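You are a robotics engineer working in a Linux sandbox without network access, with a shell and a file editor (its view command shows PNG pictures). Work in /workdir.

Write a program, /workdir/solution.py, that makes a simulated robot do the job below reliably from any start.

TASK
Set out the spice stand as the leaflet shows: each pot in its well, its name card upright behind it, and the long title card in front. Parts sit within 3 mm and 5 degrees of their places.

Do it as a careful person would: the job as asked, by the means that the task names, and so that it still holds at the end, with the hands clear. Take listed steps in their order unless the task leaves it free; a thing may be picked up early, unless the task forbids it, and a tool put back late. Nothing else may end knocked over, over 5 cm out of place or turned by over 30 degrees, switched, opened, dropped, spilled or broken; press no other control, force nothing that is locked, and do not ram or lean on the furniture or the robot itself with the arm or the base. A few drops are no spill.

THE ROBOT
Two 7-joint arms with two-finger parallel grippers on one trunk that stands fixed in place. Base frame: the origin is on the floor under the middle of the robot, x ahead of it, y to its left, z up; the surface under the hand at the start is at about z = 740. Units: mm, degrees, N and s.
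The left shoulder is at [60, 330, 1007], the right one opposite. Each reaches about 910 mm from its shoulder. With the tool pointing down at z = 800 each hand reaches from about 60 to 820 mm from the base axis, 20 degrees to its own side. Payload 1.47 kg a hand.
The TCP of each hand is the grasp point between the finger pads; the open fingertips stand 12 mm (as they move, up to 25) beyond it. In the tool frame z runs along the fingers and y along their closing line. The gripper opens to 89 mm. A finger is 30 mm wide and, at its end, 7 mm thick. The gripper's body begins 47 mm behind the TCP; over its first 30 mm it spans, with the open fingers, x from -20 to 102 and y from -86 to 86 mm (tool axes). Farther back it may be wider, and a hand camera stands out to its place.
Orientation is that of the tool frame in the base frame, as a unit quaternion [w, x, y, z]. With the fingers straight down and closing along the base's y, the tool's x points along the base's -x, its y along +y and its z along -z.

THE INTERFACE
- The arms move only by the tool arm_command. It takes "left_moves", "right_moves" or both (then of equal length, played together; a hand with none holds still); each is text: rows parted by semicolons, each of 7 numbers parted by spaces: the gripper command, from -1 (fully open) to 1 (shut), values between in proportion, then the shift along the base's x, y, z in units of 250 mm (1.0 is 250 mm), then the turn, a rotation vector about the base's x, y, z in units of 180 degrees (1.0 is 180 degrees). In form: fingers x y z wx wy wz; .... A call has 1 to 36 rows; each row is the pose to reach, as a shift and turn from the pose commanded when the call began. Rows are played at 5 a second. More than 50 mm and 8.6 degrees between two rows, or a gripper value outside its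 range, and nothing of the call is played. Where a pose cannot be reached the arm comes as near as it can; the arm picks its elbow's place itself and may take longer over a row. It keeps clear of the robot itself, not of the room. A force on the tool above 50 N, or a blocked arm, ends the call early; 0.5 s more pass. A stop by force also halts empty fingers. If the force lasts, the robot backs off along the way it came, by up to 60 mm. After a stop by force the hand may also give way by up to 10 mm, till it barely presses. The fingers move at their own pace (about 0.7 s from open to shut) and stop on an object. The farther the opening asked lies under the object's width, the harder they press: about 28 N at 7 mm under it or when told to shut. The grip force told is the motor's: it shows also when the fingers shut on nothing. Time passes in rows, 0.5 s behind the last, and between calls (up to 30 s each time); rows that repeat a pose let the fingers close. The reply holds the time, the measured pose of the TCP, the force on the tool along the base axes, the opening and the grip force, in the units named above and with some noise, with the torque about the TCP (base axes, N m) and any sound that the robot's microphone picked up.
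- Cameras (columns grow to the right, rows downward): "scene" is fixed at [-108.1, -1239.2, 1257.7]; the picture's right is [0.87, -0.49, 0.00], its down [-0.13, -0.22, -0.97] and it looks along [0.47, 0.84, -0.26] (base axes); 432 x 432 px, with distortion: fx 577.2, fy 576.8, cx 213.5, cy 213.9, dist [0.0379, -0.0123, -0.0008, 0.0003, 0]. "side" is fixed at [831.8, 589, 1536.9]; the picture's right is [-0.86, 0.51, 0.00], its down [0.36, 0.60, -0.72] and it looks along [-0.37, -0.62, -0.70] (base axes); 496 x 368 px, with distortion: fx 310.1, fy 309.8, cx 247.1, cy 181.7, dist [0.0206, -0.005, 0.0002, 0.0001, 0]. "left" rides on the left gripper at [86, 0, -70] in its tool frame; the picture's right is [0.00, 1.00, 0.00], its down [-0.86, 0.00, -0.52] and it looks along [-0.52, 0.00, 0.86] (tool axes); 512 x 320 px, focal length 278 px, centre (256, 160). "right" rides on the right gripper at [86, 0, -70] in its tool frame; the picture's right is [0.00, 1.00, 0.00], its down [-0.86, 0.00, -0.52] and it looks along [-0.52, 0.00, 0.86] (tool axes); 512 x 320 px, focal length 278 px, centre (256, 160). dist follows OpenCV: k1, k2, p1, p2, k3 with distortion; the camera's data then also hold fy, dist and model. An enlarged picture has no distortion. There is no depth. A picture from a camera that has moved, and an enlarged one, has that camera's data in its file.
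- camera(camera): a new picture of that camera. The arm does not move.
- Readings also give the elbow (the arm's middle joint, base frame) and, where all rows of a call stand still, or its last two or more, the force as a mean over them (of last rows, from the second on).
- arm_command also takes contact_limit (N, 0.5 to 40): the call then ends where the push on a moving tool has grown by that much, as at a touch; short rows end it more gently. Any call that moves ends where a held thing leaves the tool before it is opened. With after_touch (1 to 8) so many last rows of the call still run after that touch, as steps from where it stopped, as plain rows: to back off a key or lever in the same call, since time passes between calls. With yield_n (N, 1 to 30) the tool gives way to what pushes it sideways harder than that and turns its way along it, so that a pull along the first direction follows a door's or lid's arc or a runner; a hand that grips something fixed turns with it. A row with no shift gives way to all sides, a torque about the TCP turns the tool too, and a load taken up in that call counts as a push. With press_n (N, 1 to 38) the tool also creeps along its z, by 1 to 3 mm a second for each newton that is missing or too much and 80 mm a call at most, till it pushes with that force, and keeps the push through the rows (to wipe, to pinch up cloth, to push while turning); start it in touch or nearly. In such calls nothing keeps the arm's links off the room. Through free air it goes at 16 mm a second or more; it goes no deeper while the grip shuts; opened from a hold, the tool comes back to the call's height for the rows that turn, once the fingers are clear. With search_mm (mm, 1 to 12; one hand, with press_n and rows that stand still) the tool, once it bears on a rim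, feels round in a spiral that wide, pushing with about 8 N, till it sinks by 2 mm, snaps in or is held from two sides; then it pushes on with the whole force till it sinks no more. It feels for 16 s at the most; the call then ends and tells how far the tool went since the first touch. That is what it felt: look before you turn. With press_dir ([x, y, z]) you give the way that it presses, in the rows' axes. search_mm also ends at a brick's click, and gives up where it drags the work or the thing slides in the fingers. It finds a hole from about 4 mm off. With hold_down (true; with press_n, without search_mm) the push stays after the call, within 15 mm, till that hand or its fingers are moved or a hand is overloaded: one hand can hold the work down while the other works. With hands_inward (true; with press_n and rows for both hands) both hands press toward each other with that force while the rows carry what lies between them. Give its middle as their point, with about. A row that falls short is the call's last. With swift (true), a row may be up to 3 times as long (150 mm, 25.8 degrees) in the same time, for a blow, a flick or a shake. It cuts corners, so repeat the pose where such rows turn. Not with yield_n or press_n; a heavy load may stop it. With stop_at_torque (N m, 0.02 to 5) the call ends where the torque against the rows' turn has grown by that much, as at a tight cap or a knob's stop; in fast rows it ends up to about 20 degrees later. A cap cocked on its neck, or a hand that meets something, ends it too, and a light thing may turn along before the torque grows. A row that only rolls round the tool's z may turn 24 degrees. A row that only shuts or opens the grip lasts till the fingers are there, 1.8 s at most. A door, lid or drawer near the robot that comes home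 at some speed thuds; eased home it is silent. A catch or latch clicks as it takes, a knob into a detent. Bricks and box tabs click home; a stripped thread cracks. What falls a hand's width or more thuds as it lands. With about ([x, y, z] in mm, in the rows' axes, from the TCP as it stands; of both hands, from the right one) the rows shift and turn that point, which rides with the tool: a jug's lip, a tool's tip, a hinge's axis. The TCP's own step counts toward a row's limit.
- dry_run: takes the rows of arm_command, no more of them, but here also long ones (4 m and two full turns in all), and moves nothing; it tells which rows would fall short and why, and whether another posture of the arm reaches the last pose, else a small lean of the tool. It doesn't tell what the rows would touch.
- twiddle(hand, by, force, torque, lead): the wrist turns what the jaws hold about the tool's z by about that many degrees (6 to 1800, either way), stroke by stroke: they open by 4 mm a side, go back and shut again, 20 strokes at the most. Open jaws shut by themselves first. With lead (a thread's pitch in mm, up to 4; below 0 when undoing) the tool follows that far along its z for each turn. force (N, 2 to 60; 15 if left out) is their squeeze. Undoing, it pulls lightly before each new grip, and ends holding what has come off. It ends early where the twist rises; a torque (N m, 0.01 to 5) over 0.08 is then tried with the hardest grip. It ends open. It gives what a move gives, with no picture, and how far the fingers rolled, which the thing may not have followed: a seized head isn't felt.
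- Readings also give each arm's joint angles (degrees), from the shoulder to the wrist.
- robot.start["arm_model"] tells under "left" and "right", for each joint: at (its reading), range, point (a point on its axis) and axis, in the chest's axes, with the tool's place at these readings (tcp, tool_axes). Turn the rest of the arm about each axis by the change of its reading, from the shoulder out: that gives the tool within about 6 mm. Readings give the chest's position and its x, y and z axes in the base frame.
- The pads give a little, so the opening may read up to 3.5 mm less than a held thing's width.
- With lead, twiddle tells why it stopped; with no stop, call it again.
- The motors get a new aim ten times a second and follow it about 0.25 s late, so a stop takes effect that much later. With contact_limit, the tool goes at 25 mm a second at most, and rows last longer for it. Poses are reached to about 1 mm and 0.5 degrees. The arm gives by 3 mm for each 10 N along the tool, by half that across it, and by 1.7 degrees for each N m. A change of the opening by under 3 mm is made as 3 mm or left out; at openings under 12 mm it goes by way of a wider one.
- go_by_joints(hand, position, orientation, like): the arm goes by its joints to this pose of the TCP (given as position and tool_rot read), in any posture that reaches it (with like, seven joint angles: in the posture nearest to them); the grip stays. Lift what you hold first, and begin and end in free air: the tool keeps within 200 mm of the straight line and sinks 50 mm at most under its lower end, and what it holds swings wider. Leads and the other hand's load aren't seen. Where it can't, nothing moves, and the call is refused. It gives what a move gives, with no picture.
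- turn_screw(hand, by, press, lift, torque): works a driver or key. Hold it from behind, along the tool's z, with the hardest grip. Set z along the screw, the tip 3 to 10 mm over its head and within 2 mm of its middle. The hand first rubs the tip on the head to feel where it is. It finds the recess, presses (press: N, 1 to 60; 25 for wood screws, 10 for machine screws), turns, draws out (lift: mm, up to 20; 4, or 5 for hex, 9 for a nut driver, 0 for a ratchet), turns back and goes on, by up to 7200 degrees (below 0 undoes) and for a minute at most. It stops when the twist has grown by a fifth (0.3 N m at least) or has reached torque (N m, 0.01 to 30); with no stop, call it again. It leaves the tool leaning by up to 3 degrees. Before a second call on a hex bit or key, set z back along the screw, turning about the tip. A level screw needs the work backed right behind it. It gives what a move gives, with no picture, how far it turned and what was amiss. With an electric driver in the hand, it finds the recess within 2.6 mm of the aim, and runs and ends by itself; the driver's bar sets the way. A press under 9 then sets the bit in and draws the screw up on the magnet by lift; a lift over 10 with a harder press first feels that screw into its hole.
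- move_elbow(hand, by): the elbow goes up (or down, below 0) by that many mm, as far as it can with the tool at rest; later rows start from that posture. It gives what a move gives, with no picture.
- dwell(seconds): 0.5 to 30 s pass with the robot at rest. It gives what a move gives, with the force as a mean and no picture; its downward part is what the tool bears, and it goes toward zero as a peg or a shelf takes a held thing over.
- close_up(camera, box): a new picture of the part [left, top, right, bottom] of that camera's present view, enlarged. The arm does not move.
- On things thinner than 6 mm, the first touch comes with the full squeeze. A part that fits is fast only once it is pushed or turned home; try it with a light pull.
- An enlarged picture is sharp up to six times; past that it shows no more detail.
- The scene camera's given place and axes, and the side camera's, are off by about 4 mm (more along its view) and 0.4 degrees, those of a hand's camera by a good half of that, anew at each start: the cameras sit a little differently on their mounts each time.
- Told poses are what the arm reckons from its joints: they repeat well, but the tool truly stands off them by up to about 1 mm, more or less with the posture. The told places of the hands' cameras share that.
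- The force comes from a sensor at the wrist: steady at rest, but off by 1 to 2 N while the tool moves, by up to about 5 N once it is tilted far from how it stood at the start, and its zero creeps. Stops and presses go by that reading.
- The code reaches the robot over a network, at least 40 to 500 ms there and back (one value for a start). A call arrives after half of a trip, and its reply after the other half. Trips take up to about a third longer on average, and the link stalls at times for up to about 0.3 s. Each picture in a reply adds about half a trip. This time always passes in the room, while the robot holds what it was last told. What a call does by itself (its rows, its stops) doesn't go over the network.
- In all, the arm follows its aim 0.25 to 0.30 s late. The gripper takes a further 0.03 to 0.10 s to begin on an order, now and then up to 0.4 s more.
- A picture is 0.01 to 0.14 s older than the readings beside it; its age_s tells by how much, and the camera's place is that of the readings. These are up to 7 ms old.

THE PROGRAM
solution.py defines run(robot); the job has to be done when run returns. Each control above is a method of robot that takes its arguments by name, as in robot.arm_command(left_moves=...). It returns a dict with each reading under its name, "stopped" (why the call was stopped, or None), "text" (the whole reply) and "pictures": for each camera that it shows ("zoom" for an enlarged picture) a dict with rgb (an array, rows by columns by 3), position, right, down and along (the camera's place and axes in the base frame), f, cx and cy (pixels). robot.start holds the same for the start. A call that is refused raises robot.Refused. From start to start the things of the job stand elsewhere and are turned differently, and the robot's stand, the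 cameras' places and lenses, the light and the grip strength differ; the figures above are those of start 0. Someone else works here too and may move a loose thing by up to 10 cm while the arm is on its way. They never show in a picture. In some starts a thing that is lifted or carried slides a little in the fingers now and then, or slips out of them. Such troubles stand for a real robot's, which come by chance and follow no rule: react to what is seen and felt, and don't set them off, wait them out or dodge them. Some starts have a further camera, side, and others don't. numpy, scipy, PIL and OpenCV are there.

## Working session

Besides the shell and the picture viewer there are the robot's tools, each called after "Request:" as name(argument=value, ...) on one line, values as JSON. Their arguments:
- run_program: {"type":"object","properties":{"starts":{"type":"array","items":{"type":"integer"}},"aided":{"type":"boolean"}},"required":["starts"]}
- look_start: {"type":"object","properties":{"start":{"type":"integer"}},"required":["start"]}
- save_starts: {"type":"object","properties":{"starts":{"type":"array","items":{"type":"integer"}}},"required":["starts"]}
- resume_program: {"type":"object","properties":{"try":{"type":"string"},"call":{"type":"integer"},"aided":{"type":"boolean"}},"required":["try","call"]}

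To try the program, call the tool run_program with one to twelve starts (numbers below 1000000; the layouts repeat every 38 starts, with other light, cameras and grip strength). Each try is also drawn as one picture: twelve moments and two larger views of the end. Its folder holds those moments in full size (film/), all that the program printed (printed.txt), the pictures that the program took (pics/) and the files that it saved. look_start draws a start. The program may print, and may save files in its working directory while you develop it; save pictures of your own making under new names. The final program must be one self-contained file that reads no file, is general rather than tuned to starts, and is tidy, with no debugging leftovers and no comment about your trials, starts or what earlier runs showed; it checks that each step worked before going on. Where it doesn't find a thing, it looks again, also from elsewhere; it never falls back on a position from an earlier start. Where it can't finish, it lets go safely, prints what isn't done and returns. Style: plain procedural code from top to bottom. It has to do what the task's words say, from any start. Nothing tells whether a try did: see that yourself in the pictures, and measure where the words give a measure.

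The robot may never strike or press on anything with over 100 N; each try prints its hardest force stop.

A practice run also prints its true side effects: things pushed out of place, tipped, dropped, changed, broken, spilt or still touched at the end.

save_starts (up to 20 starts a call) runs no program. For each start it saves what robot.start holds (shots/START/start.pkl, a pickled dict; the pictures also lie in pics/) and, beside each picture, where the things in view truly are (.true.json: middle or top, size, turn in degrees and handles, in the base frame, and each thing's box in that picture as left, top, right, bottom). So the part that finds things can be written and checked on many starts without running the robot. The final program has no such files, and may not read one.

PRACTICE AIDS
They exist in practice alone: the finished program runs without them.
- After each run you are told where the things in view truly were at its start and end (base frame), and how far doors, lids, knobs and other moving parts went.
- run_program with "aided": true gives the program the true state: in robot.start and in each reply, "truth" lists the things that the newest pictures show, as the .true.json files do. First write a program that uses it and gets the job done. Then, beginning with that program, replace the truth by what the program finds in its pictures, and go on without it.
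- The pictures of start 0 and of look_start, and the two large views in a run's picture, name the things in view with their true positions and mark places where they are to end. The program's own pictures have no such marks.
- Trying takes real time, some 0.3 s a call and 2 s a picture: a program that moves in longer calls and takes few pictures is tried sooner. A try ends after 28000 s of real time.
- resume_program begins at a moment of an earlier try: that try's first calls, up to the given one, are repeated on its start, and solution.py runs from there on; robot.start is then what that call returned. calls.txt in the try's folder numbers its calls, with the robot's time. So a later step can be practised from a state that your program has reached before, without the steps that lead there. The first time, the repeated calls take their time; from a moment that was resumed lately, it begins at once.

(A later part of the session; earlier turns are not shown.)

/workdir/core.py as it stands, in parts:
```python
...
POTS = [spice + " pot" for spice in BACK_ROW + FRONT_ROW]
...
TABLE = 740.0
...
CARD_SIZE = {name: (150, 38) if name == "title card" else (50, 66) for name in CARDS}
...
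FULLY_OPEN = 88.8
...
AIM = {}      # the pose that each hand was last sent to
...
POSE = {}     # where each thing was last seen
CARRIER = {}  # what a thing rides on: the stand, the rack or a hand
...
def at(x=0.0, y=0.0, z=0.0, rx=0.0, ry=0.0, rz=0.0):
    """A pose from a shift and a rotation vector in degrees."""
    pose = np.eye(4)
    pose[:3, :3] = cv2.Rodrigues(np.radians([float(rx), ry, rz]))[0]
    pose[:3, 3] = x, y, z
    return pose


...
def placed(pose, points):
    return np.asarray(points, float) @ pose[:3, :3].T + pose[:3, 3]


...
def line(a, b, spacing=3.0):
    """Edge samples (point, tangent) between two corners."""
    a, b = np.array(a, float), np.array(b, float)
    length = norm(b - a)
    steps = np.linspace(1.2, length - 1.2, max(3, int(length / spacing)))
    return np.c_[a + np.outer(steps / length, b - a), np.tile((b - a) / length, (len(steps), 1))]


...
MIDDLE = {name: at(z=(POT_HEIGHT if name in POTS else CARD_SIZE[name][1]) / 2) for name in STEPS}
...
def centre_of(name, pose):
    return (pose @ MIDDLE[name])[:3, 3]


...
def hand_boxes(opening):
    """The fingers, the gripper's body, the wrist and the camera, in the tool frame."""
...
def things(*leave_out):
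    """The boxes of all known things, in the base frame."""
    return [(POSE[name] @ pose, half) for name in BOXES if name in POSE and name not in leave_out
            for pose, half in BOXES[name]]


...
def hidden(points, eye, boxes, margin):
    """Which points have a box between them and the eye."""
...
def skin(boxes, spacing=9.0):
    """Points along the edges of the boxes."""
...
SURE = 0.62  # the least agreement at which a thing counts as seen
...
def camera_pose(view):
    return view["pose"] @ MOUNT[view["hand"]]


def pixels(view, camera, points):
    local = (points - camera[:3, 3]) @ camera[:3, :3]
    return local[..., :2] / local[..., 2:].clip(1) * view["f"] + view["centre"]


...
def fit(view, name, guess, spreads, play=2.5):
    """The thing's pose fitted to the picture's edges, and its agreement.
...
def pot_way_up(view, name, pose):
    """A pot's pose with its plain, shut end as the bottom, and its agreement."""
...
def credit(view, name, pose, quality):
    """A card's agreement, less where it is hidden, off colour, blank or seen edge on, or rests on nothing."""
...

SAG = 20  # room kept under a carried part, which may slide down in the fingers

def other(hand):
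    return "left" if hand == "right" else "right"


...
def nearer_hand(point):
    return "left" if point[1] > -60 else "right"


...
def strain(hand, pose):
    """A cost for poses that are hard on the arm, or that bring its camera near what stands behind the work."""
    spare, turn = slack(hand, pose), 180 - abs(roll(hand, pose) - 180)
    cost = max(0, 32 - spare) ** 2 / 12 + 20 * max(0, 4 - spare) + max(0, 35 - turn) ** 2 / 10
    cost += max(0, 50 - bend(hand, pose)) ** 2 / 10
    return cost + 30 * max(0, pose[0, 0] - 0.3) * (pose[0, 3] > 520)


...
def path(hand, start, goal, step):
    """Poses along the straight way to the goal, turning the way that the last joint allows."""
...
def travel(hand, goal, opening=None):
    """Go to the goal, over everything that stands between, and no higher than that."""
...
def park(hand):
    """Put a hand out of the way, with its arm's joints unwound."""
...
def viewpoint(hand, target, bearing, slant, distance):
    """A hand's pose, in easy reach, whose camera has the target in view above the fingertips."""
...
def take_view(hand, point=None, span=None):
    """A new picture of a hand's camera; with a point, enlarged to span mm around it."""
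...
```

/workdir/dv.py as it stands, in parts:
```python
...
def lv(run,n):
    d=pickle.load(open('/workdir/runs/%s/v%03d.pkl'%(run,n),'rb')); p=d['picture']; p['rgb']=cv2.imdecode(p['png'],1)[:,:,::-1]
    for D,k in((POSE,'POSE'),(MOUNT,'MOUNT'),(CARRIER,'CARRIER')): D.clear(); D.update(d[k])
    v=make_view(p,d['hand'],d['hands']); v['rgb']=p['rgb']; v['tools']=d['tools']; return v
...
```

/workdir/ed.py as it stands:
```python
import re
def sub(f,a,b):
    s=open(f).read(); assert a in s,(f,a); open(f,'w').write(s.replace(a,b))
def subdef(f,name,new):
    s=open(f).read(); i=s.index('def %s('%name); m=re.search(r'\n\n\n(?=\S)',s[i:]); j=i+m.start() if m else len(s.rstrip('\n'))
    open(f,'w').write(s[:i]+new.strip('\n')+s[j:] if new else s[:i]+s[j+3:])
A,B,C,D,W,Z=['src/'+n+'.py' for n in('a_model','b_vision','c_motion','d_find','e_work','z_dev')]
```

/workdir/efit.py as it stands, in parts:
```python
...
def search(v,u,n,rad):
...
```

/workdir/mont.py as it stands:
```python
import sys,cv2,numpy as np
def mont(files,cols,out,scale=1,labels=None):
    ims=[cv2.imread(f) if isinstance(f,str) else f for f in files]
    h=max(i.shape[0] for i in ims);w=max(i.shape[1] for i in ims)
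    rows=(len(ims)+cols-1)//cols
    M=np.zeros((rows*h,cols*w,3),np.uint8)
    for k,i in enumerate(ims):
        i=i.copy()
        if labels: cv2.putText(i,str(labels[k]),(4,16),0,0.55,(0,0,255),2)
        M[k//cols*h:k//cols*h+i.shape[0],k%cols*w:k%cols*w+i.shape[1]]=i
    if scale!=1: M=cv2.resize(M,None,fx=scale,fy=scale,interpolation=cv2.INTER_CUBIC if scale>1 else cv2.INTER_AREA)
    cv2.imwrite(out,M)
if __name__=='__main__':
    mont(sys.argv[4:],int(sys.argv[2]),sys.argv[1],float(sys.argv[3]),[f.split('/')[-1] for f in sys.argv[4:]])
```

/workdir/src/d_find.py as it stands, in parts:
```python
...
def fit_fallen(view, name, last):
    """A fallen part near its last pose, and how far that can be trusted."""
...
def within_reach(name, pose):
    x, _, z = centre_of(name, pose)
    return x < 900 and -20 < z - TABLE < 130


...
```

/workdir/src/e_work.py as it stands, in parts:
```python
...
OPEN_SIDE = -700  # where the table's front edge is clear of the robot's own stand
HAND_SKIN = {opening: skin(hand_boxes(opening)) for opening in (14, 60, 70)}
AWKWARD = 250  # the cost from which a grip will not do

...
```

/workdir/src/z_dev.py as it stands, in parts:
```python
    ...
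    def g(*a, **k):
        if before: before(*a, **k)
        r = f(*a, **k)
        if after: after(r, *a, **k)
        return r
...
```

View /workdir/v/a.png

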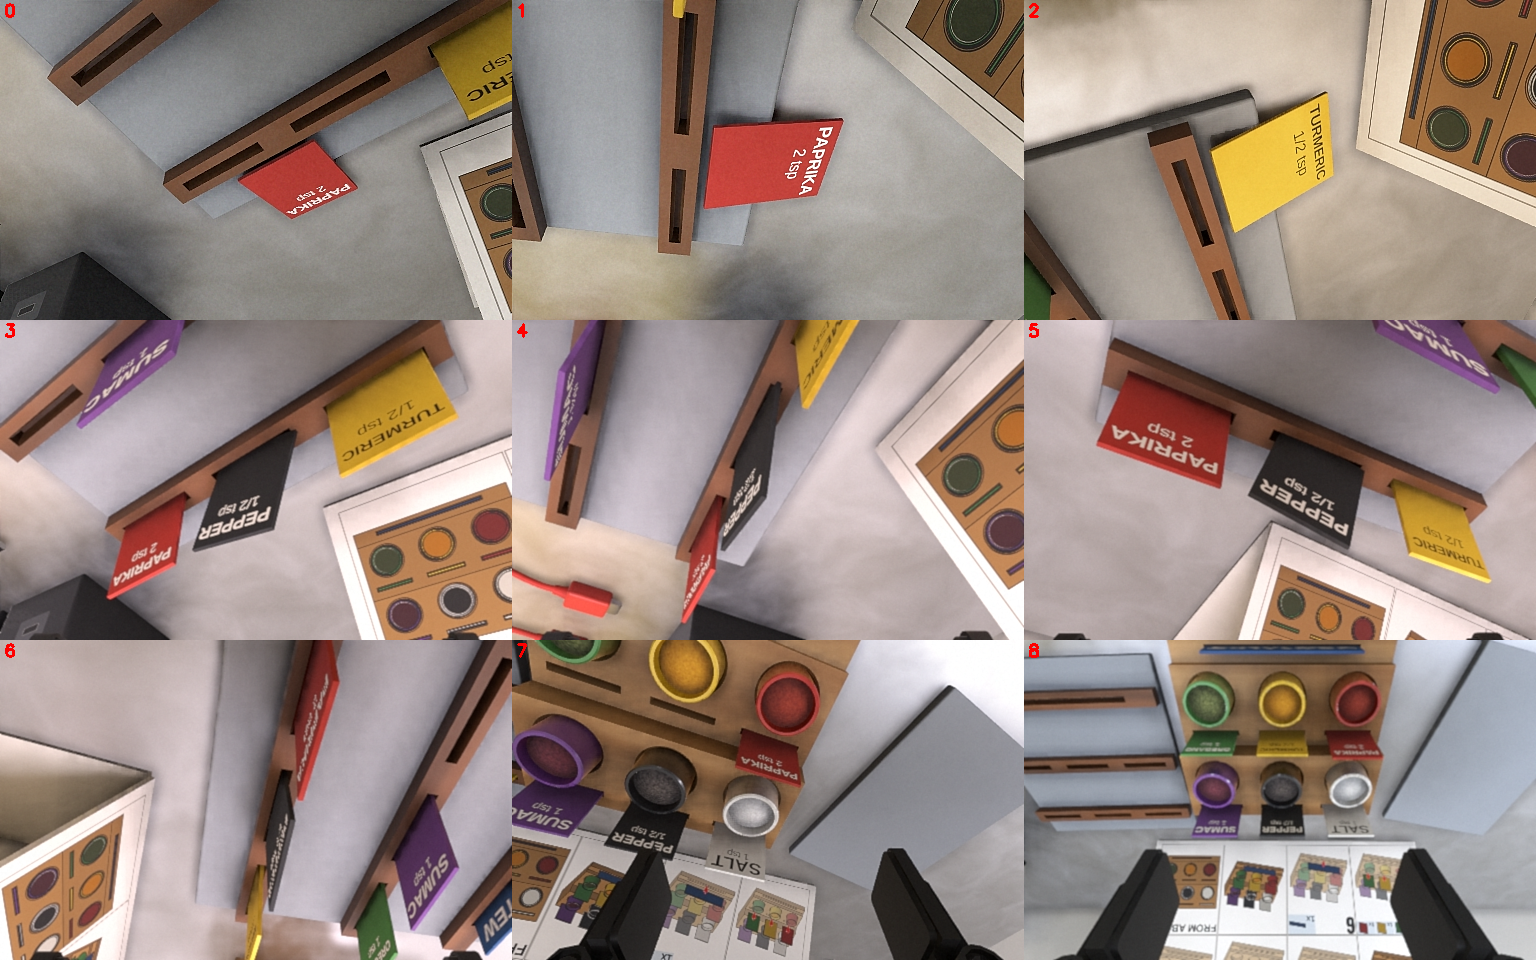

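```bash
cd /workdir && cat > e26.py <<'EOF'
from dv import *
import re
ims=[];L=[]
for run in ["060_start6","061_start13","061_start16","061_start19","061_start20","061_start22","060_start10","060_start9"]:
    n=int(re.search(r'fit v(\d+) rack',open('runs/%s/log.txt'%run).read())[1]); v=lv(run,n+1); R=POSE['rack']; v=lv(run,n)
    x,y=np.meshgrid(np.arange(240,-160,-1.0),np.arange(260,-260,-1.0),indexing='ij')
    P=np.stack([R[0,3]+x,R[1,3]+y-60,740+0*x],-1)
    px=pixels(v,camera_pose(v),P).astype(np.float32)-0.5
    im=cv2.remap(np.ascontiguousarray(v['rgb'][:,:,::-1]),px[...,0],px[...,1],cv2.INTER_CUBIC)
    for d in range(-300,201,50): cv2.line(im,(200-d,0),(200-d,399),(0,255,0) if d else (0,0,255),1) if d in(-150,-200,0) else None
    for d in (100,150,0): cv2.line(im,(0,240-d),(519,240-d),(0,255,0),1)
    ims.append(im); L.append("%s %d %d"%(run[9:],R[0,3],R[1,3]))
mont(ims,3,'v/a.png',1,L)
EOF
python3 e26.py
```

```text
(no output)
```

View /workdir/v/a.png

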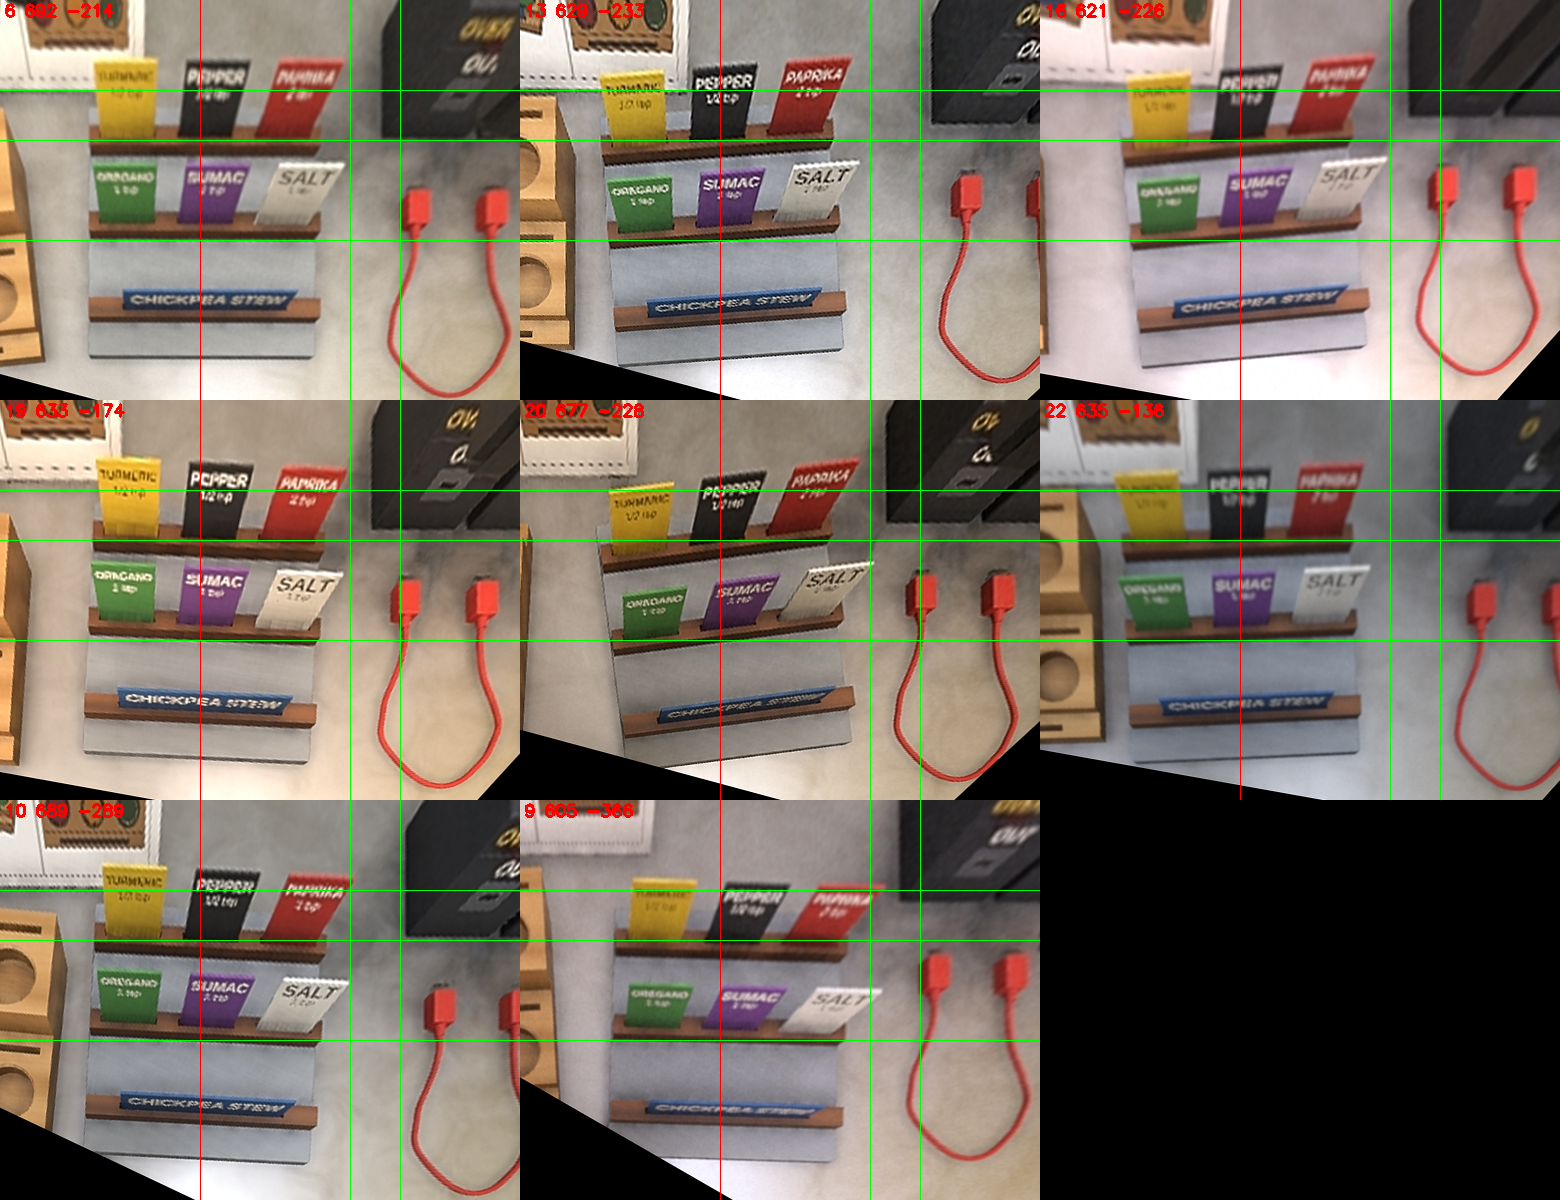

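```bash
cd /workdir && cat exp.py; for f in x12.py x13.py x14.py; do echo "== $f"; cat $f; done; ls -d runs/05[5-8]*; tail -5 runs/055_start306/printed.txt runs/056_start306/printed.txt
```

```text
"""python3 exp.py RUN VIEW tail.py : solution.py = core + saved state + tail"""
import sys,pickle,glob,numpy as np
run,n,tail=sys.argv[1:4]
d=pickle.load(open('runs/%s/v%03d.pkl'%(run,int(n)),'rb'))
s=''.join(open(f).read() for f in sorted(glob.glob('src/[a-e]_*.py')))
if 'dev' in sys.argv: s+=open('src/z_dev.py').read()
s+='\nnp.set_printoptions(precision=2, suppress=True, linewidth=200)\ndef restore(robot):\n    ROBOT.update(robot=robot, readings=robot.start, drawn=np.zeros(2))\n'
s+='    POSE.update({k:np.array(v) for k,v in %r.items()})\n'%{k:v.tolist() for k,v in d['POSE'].items()}
s+='    MOUNT.update({k:np.array(v) for k,v in %r.items()})\n    CARRIER.update(%r)\n'%({k:v.tolist() for k,v in d['MOUNT'].items()},d['CARRIER'])
s+='''    for h in SHOULDER:
        AIM[h]=tool(h); OPENING[h]=width(h) if not load(h) else 30 if h=="left" else 0
def TR(name,r=None):
    t=(r or ROBOT["readings"]).get("truth",[]); t=t["things"] if isinstance(t,dict) else t
    name={"title card":"long title card","stand":"spice stand"}.get(name,name.replace(" card"," name card"))
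    return next((x for x in t if x["name"]==name),{})
'''
s+=open(tail).read()
if 'dev' in sys.argv: s+="""
_x=run
def run(robot):
    import sys
    out=sys.stdout; sys.stdout=open("log.txt","w")
    try: _x(robot)
    except Exception: print(_tb.format_exc()[-600:])
    finally:
        sys.stdout.close(); sys.stdout=out
        print("".join(l for l in open("log.txt") if not l.lstrip()[:1].isdigit()))
"""
open('solution.py','w').write(s)
== x12.py
def run(robot):
    restore(robot); ROBOT["home"]=at(685,74,740,rz=87); CARRIER.pop("pepper card",None)
    LOST["pepper card"]=POSE.pop("pepper card"); print(TR("pepper card"))
    regroup(); print(TR("pepper card"))
    persist(set_part,"pepper card")
    print("done",[ (n,TR(n).get("centre"),TR(n).get("tilt")) for n in ("pepper card",)])
== x13.py
def T(n="salt card"): 
    r=ROBOT["robot"].camera(camera="right"); t=TR(n,r); print("   card",t.get("centre"),t.get("yaw"),t.get("tilt"), "F",ROBOT["readings"]["right_wrist_force"], tool("right")[:3,3].round(1)); return t
def up(by):
    try: rise("right", by)
    except Trouble as e: print(e, tool("right")[:3,3], ROBOT["readings"]["text"][-300:])
def stroke(start, goal, n, f=4, op=14):
    travel("right", raised(start, 25), op)
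    print("short",lower("right", raised(start,-8), 2, 3))
    move("right", still=4, press=f); T(n)
    dz=(tool("right")-start)[2,3]
    move("right", raised(goal,dz), step=6, still=2, press=f)
    t=T(n)
    up(60)
    return t
def run(robot):
    restore(robot); ROBOT["home"]=POSE["stand"]; CARRIER.pop("salt card",None); POSE.pop("salt card",None)
    park("left")
    tip=DOWN@at(z=-24.4)
    n="oregano card"
    take(n)
    travel("right", at(400,-250,748,rz=-90)@at(rx=15)@inv(POSE[n])@tool("right"))
    let_go(n); lose(n); set_fingers("right",60); rise("right",90); t=T(n)
    a=at(*t["centre"][:2],742.3,rz=0)@tip
    t=stroke(a, at(0,-100,0)@a,n)
    a=at(*t["centre"][:2],742.3,rz=0)@tip
    t=stroke(a, at(*t["centre"][:2],742.3,rz=-60)@tip,n)
    a=at(*t["centre"][:2],742.3,rz=0)@at(ry=15)@tip
    t=stroke(a, at(0,60,0)@a,n,4,0)
    a=at(*t["centre"][:2],740,rz=t["yaw"]+90)@DOWN@at(z=-fingertip(55))
    t=stroke(a, at(*60*a[:3,1])@a,n,2,55)
== x14.py
def run(robot):
    restore(robot); ROBOT["home"]=POSE["stand"]; CARRIER.pop("salt card",None); POSE.pop("salt card",None)
    LOST["salt card"]=at(610,-203,851,rz=-95)
    set_part("salt card")
    print("done",TR("salt card"))
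runs/055_start306
runs/056_start306
runs/057_start306
runs/058_start306tail: option used in invalid context -- 5
```

```bash
cd /workdir && for r in 055 056 057; do echo == $r; head -c 1500 runs/${r}_start306/printed.txt; done
```

```text
== 055
short 12.300000000000068
clock: 239.0 left_position: [560.1, 479.6, 1019.8] left_tool_rot: [0.001, -0.609, 0.793, 0.0] left_wrist_force: [-0.3, -0.3, -0.6] left_mean force: [-0.14, -0.16, -0.69] left_ft_torque: [0.05, -0.04, 
   card [645.0, -199.0, 760.0] -101.0 101 F [0.1, 0.2, 0.3] [ 636.4 -288.3  773.7]
   card [645.0, -199.0, 760.0] -101.0 101 F [0.1, 0.3, -0.2] [ 636.6 -288.3  863.9]
short 31.000000000000114
clock: 253.3 left_position: [560.1, 479.5, 1019.7] left_tool_rot: [0.001, -0.609, 0.793, 0.0] left_wrist_force: [-0.2, 0.0, -0.6] left_mean force: [-0.09, 0.02, -0.67] left_ft_torque: [0.01, -0.03, 0.
   card [469.0, -196.0, 765.0] -105.0 70 F [3.0, -0.3, 4.2] [ 426.5 -189.6  781.1]
   card [461.0, -194.0, 763.0] -104.0 73 F [0.1, 0.3, -0.1] [ 424.8 -188.5  868.9]
short 32.90000000000009
clock: 285.4 left_position: [560.0, 479.6, 1019.7] left_tool_rot: [0.002, -0.609, 0.793, -0.001] left_wrist_force: [0.0, -0.3, -0.8] left_mean force: [-0.04, -0.21, -0.81] left_ft_torque: [0.05, 0.0, 
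   card [445.0, -233.0, 762.0] -102.0 75 F [0.4, 2.6, 3.6] [ 299.9 -680.3  765.2]
   card [445.0, -233.0, 762.0] -102.0 75 F [0.2, 0.3, 0.1] [ 300.  -680.3  854.3]
True [ 183.5 -700.4  753.6] [-0.8, -0.2, -0.1] [-32.0, 14.3, -36.6, 144.9, 19.8, 24.9, 4.3]
   card [445.0, -233.0, 762.0] -102.0 75 F [0.2, 0.2, -0.2] [ 168.4 -700.   883.5]

== 056
short 12.0
   card [646.0, -190.0, 760.0] -103.0 101 F [0.1, 0.2, 0.6] [ 652.5 -189.7  788.4]
   card [646.0, -190.0, 760.0] -103.0 101 F [-1.3, -0.3, 4.3] [ 653.  -189.5  788.1]
   card [645.0, -202.0, 760.0] -100.0 101 F [1.2, 2.1, 3.5] [ 649.2 -218.9  788.1]
   card [644.0, -202.0, 760.0] -100.0 101 F [0.1, 0.1, -0.1] [ 648.3 -219.9  846.1]
short 11.300000000000068
   card [644.0, -202.0, 760.0] -100.0 101 F [0.3, 0.2, 0.4] [ 654.5 -202.4  787.7]
   card [645.0, -202.0, 760.0] -100.0 101 F [-0.6, -0.6, 6.8] [ 655.3 -202.   787.1]
   card [643.0, -210.0, 760.0] -99.0 102 F [1.9, 3.6, 7.5] [ 653.5 -227.8  786.5]
(a, at(-3,-30,0)@a,"salt card",8)
  File "solution.py", line 1602, in stroke
    rise("right", 60)
    ~~~~^^^^^^^^^^^^^
  File "solution.py", line 1038, in rise
    move(hand, eased(hand, raised(AIM[hand], by)), step=15, still=3)
    ~~~~^^^^^^^^^^^^^^^^^^^^^^^^^^^^^^^^^^^^^^^^^^^^^^^^^^^^^^^^^^^^
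  File "solution.py", line 1498, in g
    r = f(*a, **k)
  File "solution.py", line 1498, in g
    r = f(*a, **k)
  File "solution.py", line 593, in move
    raise Trouble("the %s arm was stopped: %s" % (hand, stopped or "it fell short"))
<run_path>.Trouble: the right arm was stopped: it fell short


== 057
   card [375.0, -250.0, 741.0] -89.0 90 F [0.5, 0.1, -0.3] [ 383.3 -249.8  900.6]
short 9.100000000000023
   card [376.0, -249.0, 741.0] -89.0 90 F [-1.4, 0.0, 4.9] [ 375.9 -249.8  767.6]
   card [401.0, -345.0, 741.0] 164.0 90 F [0.1, -0.4, 5.3] [ 374.8 -350.5  767.4]
short 8.800000000000068
   card [401.0, -347.0, 741.0] 163.0 90 F [-0.9, 0.4, 3.4] [ 401.4 -345.1  767.5]
   card [406.0, -338.0, 741.0] -162.0 90 F [0.1, -0.3, 3.6] [ 401.1 -345.6  767.5]
short 11.831409838546847
   card [406.0, -338.0, 741.0] -162.0 90 F [-0.5, 0.9, 4.5] [ 412.2 -338.3  769.5]
   card [385.0, -257.0, 741.0] -99.0 90 F [-0.6, -0.9, 3.7] [ 411.9 -278.1  768.2]
short 8.152941176470563
   card [384.0, -257.0, 741.0] -99.0 90 F [-0.1, -0.2, 3.4] [ 384.6 -256.8  762. ]
   card [393.0, -200.0, 741.0] -99.0 90 F [-0.6, -0.8, 2.6] [ 394.6 -198.1  761.9]
```

```bash
cd /workdir && python3 - <<'EOF'
import os,re
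tot=0;seen=set()
for run in sorted(os.listdir('runs')):
    f='runs/%s/log.txt'%run
    if not os.path.exists(f): continue
    L=open(f).read().splitlines(); st=run.split('start')[1]
    for i,l in enumerate(L):
        m=re.match(r'Trouble: the (\w+ card) slipped',l)
        if m:
            pos=re.search(r"lost .*array\((\[.*?\])",L[i+1]) if i+1<len(L) else None
            nxt=next((x for x in L[i+1:i+80] if re.search(r'TUMBLED.*TRUE|Trouble|SITS|RECOVERED',x)),'')
            print(run,m[1],pos and pos[1].replace(' ',''),'|',nxt[:130])
EOF
```

```text
036_start19 sumac card [636.,-146.,831.] | Trouble: the sumac card has fallen.
045_start25 paprika card [772.,-359.,845.] |  448.5 SITS v43 paprika card unseen  TRUE tilt 0
045_start25 paprika card [702.,-216.,859.] |  498.9 SITS v47 paprika card unseen  TRUE tilt 80
045_start26 turmeric card [692.,-114.,822.] |  412.4 SITS v47 turmeric card unseen  TRUE tilt 7
045_start28 sumac card [658.,-198.,829.] |  316.6 SITS v32 sumac card unseen  TRUE tilt 7
045_start37 turmeric card [750.,-213.,859.] |  435.7 SITS v47 turmeric card unseen  TRUE tilt 0
048_start103 sumac card [619.,-268.,846.] |  278.4 SITS v31 sumac card unseen  TRUE tilt 17
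051_start210 pepper card [625.,-75.,852.] | Trouble: the pepper card does not stand in a slot.
054_start301 sumac card [640.,-203.,845.] |  392.8 SITS v41 sumac card right [-0.4  0.2  0.1 -0.  -0.1  0.1] 
054_start306 salt card [610.,-203.,851.] | 
054_start308 oregano card [668.,-226.,828.] |  543.0 SITS v59 oregano card right [-0.1 -0.4  0.  -0.1 -0.  -0. ] 
059_start6 pepper card [773.,-214.,846.] |  311.2 TUMBLED v33 pepper card [ 745. -217.  752.] tilt 137 top -167 q 0.82 True TRUE [737.0, -214.0, 760.0] 102
060_start10 pepper card [772.,-294.,846.] |  300.0 TUMBLED v27 pepper card [ 739. -293.  760.] tilt 101 top 176 q 0.75 True TRUE [735.0, -293.0, 760.0] 102
060_start6 pepper card [773.,-214.,847.] |  281.8 TUMBLED v29 pepper card [ 725. -202.  797.] tilt 61 top 111 q 0.63 True TRUE [739.0, -213.0, 760.0] 102
060_start9 oregano card [607.,-294.,790.] |  693.9 TUMBLED v66 oregano card [ 605. -295.  784.] tilt 8 top 167 q 0.77 True TRUE [604.0, -294.0, 785.0] 7
061_start13 sumac card [338.,-630.,938.] |  511.1 TUMBLED v48 sumac card [ 368. -603.  741.] tilt 86 top 25 q 0.46 True TRUE [369.0, -603.0, 741.0] 90
```

```bash
cd /workdir && cat > p16.py <<'EOF'
from ed import *
subdef(D, "examine", '''def bears_out(view, name, pose):
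    """Whether a view shows a fallen part at this very pose."""
    if name in POTS:
        fitted, quality = pot_way_up(view, name, pose)
    else:
        fitted, quality = fit(view, name, pose, (0.3,) * 6, 4)
        quality = credit(view, name, fitted, quality)
    return quality > 0.55 and norm((fitted - pose)[:3, 3]) < 5 and fitted[:3, 2] @ pose[:3, 2] > 0.98


def close_look(hand, name, pose, views):
    """A hand's pose that sees a fallen part aslant and unhidden, and from elsewhere than these views."""
    centre, options = centre_of(name, pose), []
    used = [view["pose"][:3, 3] - centre for view in views]
    for bearing, slant in itertools.product(range(-150, 151, 15), (20, 36, 50)):
        goal = viewpoint(hand, centre, bearing, slant, 240)
        eye = placed(goal, (86, 0, -70))
        ray = (eye - centre) / norm(eye - centre)
        cost = strain(hand, goal) + norm((goal - AIM[hand])[:3, 3]) / 40 + slant / 6
        cost += 50 * abs(abs(ray @ pose[:3, 2 if name in POTS else 1]) - 0.7)
        cost += 20 * sum(ray @ way > 0.93 * norm(way) for way in used)
        cost += 40 * hidden(centre + 25 * ray, eye, things(), 12)[0]
        cost += 10 * max(0, TABLE + 125 - placed(goal, HAND_SKIN[70])[:, 2].min())
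        options.append((cost, goal))
    return min(options, key=lambda option: option[0])[1]


def examine(name, pose):
    """Look closely at what may be a fallen part, till two views agree; returns its pose, or None."""
    hand, views, seen = nearer_hand(pose[:3, 3]), [], []
    span = 190 if name in POTS else 130 + 2 * max(CARD_SIZE[name])
    park(other(hand))
    while len(views) < (6 if seen else 3):
        travel(hand, close_look(hand, name, pose, views), FULLY_OPEN)
        views.append(take_view(hand, centre_of(name, pose), span))
        fitted, quality = fit_fallen(views[-1], name, pose)
        if quality > 0.5 and within_reach(name, fitted):
            seen = sorted(seen + [(quality, fitted, views[-1])], key=lambda result: -result[0])
            pose = seen[0][1]
        for quality, fitted, own in seen:
            if quality > SURE and any(bears_out(view, name, fitted) for view in views if view is not own):
                return fitted
    return None
''')
sub(W, "HAND_SKIN = {opening: skin(hand_boxes(opening)) for opening in (14, 60, 70)}\n", "")
sub(C, "SAG = 20 ", "HAND_SKIN = {opening: skin(hand_boxes(opening)) for opening in (14, 60, 70)}\nSAG = 20 ")
EOF
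python3 p16.py && cat > e27.py <<'EOF'
from dv import *
import re,os
from multiprocessing import Pool
cv2.setNumThreads(1)
for s in (20,36,50): print(s, placed(viewpoint("right",np.array([600,-200,750.]),0,s,240),HAND_SKIN[70])[:,2].min())
G=[]
for run in sorted(os.listdir('runs')):
    if int(run[:3])<60 or not os.path.exists('runs/%s/log.txt'%run): continue
    seen={}
    for l in open('runs/%s/log.txt'%run):
        m=re.search(r'TUMBLED v(\d+) (\w+ card) .* TRUE (\[.*\]) (\d+)',l)
        if m and not (run=='060_start9' and int(m[1])>73): seen.setdefault((m[2],m[3],int(m[4])),[]).append(int(m[1]))
    for (name,c,t),ns in seen.items(): G.append((run,name,eval(c),t,ns[:6]))
def one(g):
    run,name,c,t,ns=g; views=[];seen=[]; pose=at(*c)@at(5,-8,0,rx=30)@inv(MIDDLE[name])
    for n in ns:
        views.append(lv(run,n)); POSE.pop(name,None); CARRIER.pop(name,None)
        fitted,quality=fit_fallen(views[-1],name,pose)
        if quality > 0.5 and within_reach(name, fitted):
            seen = sorted(seen + [(quality, fitted, views[-1])], key=lambda result: -result[0]); pose = seen[0][1]
        for quality, fitted, own in seen:
            if quality > SURE and any(bears_out(view, name, fitted) for view in views if view is not own):
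                return len(views), norm(centre_of(name,fitted)-c), np.degrees(np.arccos(fitted[2,2].clip(-1,1)))-t
    return len(views),-1,0
with Pool(2) as P: R=P.map(one,G,2)
print([(g[0][1:3]+g[0][9:],g[1][:4],g[3],r[0],round(float(r[1])),round(float(r[2]))) for g,r in zip(G,R) if r[0]>2 or r[1]>3.5 or r[1]<0 or abs(r[2])>4]); print(len(G), np.median([r[1] for r in R]))
EOF
time python3 e27.py
```

```text
20 884.9309137918654
36 876.7214362858147
50 860.9839123048746
[('6010', 'pepp', 102, 2, 4, -1), ('6010', 'pepp', 90, 4, 1, 0), ('6010', 'pepp', 90, 5, 1, 0), ('6012', 'turm', 90, 3, 5, -2), ('602', 'titl', 90, 2, 4, 5), ('602', 'titl', 90, 5, 1, 2), ('602', 'titl', 90, 5, 2, 1), ('606', 'pepp', 102, 3, 1, 0), ('607', 'salt', 55, 6, -1, 0), ('6113', 'suma', 90, 3, 0, 0), ('6116', 'pepp', 15, 3, 2, -1), ('6123', 'salt', 180, 6, -1, 0)]
105 1.0162748303304385
real	5m29.553s
user	10m5.394s
sys	0m40.042s
```

```bash
cd /workdir && ls && cat build.sh && wc -l src/*.py && cat hook_drop.py && cp -r src src_v6 2>/dev/null; ls -d src*
```

```text
__pycache__
build.sh
cardset.pkl
cols.pkl
core.py
dims.py
dv.py
e1.py
e10.py
e11.py
e12.py
e13.py
e14.py
e15.py
e16.py
e17.py
e18.py
e19.py
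e2.py
e20.py
e21.py
e22.pkl
e22.py
e23.py
e24.py
e25.py
e26.py
e27.py
e3.py
e4.py
e5.py
e6.py
e7.py
e8.py
e9.py
ed.py
efit.py
exp.py
final_1.py
hook_drop.py
judge.py
kin.py
lg.sh
lib0.py
lib1.py
mk6.sh
mkset.py
mont.py
p1.py
p10.py
p11.py
p12.py
p13.py
p14.py
p15.py
p16.py
p2.py
p3.py
p4.py
p5.py
p6.py
p7.py
p8.py
p9.py
pics
prog.py
rect.py
runs
shots
solution.py
src
src_v1
src_v2
src_v3
src_v4
src_v5
start0
t1.py
t10.py
t11.py
t12.py
t13.py
t14.py
t15.py
t16.py
t17.py
t2.py
t20.py
t3.py
t4.py
t5.py
t6.py
t7.py
t8.py
t9.py
tools_truth.py
v
x1.py
x10.py
x11.py
x12.py
x13.py
x14.py
x2.py
x3.py
x4.py
x5.py
x6.py
x7.py
x8.py
x9.py
#!/bin/bash
cd /workdir; cat src/[a-e]_*.py > core.py
if [ "$1" = final ]; then cp core.py solution.py; else cat core.py src/z_dev.py > solution.py; fi
python3 -m py_compile solution.py && wc -l solution.py
  207 src/a_model.py
  338 src/b_vision.py
  243 src/c_motion.py
  229 src/d_find.py
  788 src/e_work.py
  105 src/z_dev.py
 1910 total

# ======== practice drops
import sys as _sys
_DR = {}
_move0 = move
def move(hand, *goals, **k):
    if not _DR:
        rng = _DR["rng"] = np.random.default_rng(int(abs(sum(ROBOT["robot"].start["left_position"]) * 1000)))
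        pool = POOL
        _DR["plan"] = {str(n): (int(rng.uniform() < FAR), rng.uniform(0.0, 1.0)) for n in rng.choice(pool, NDROP, replace=False)}
        print("DROPPLAN", _DR["plan"])
    names = load(hand)
    f = _sys._getframe(1)
    if names and names[0] in _DR["plan"] and f.f_code.co_name == "travel" and goals:
        leg, frac = _DR["plan"][names[0]]
        vertical = norm((goals[0] - AIM[hand])[:2, 3]) < 5 and goals[0][2, 3] > AIM[hand][2, 3]
        if (leg == 0 and vertical and frac < 0.25) or not vertical:
            if leg == 0: frac = 0.4 + 2.4 * frac if vertical else 0.2 * (frac - 0.25)
            P = path(hand, AIM[hand], goals[0], 3)
            del _DR["plan"][names[0]]
            _move0(hand, P[int(frac * (len(P) - 1))], step=20, still=1)
            print(_clock(), "DROP", names[0], POSE[names[0]][:3, 3].round())
            _move0(hand, opening=width(hand) + 5, still=4)
            AIM[hand] = tool(hand); lose(names[0])
            print(_clock(), "LANDED", _tt(names[0]))
            raise Trouble("the %s was let fall" % names[0])
    return _move0(hand, *goals, **k)
src
src_v1
src_v2
src_v3
src_v4
src_v5
src_v6
```

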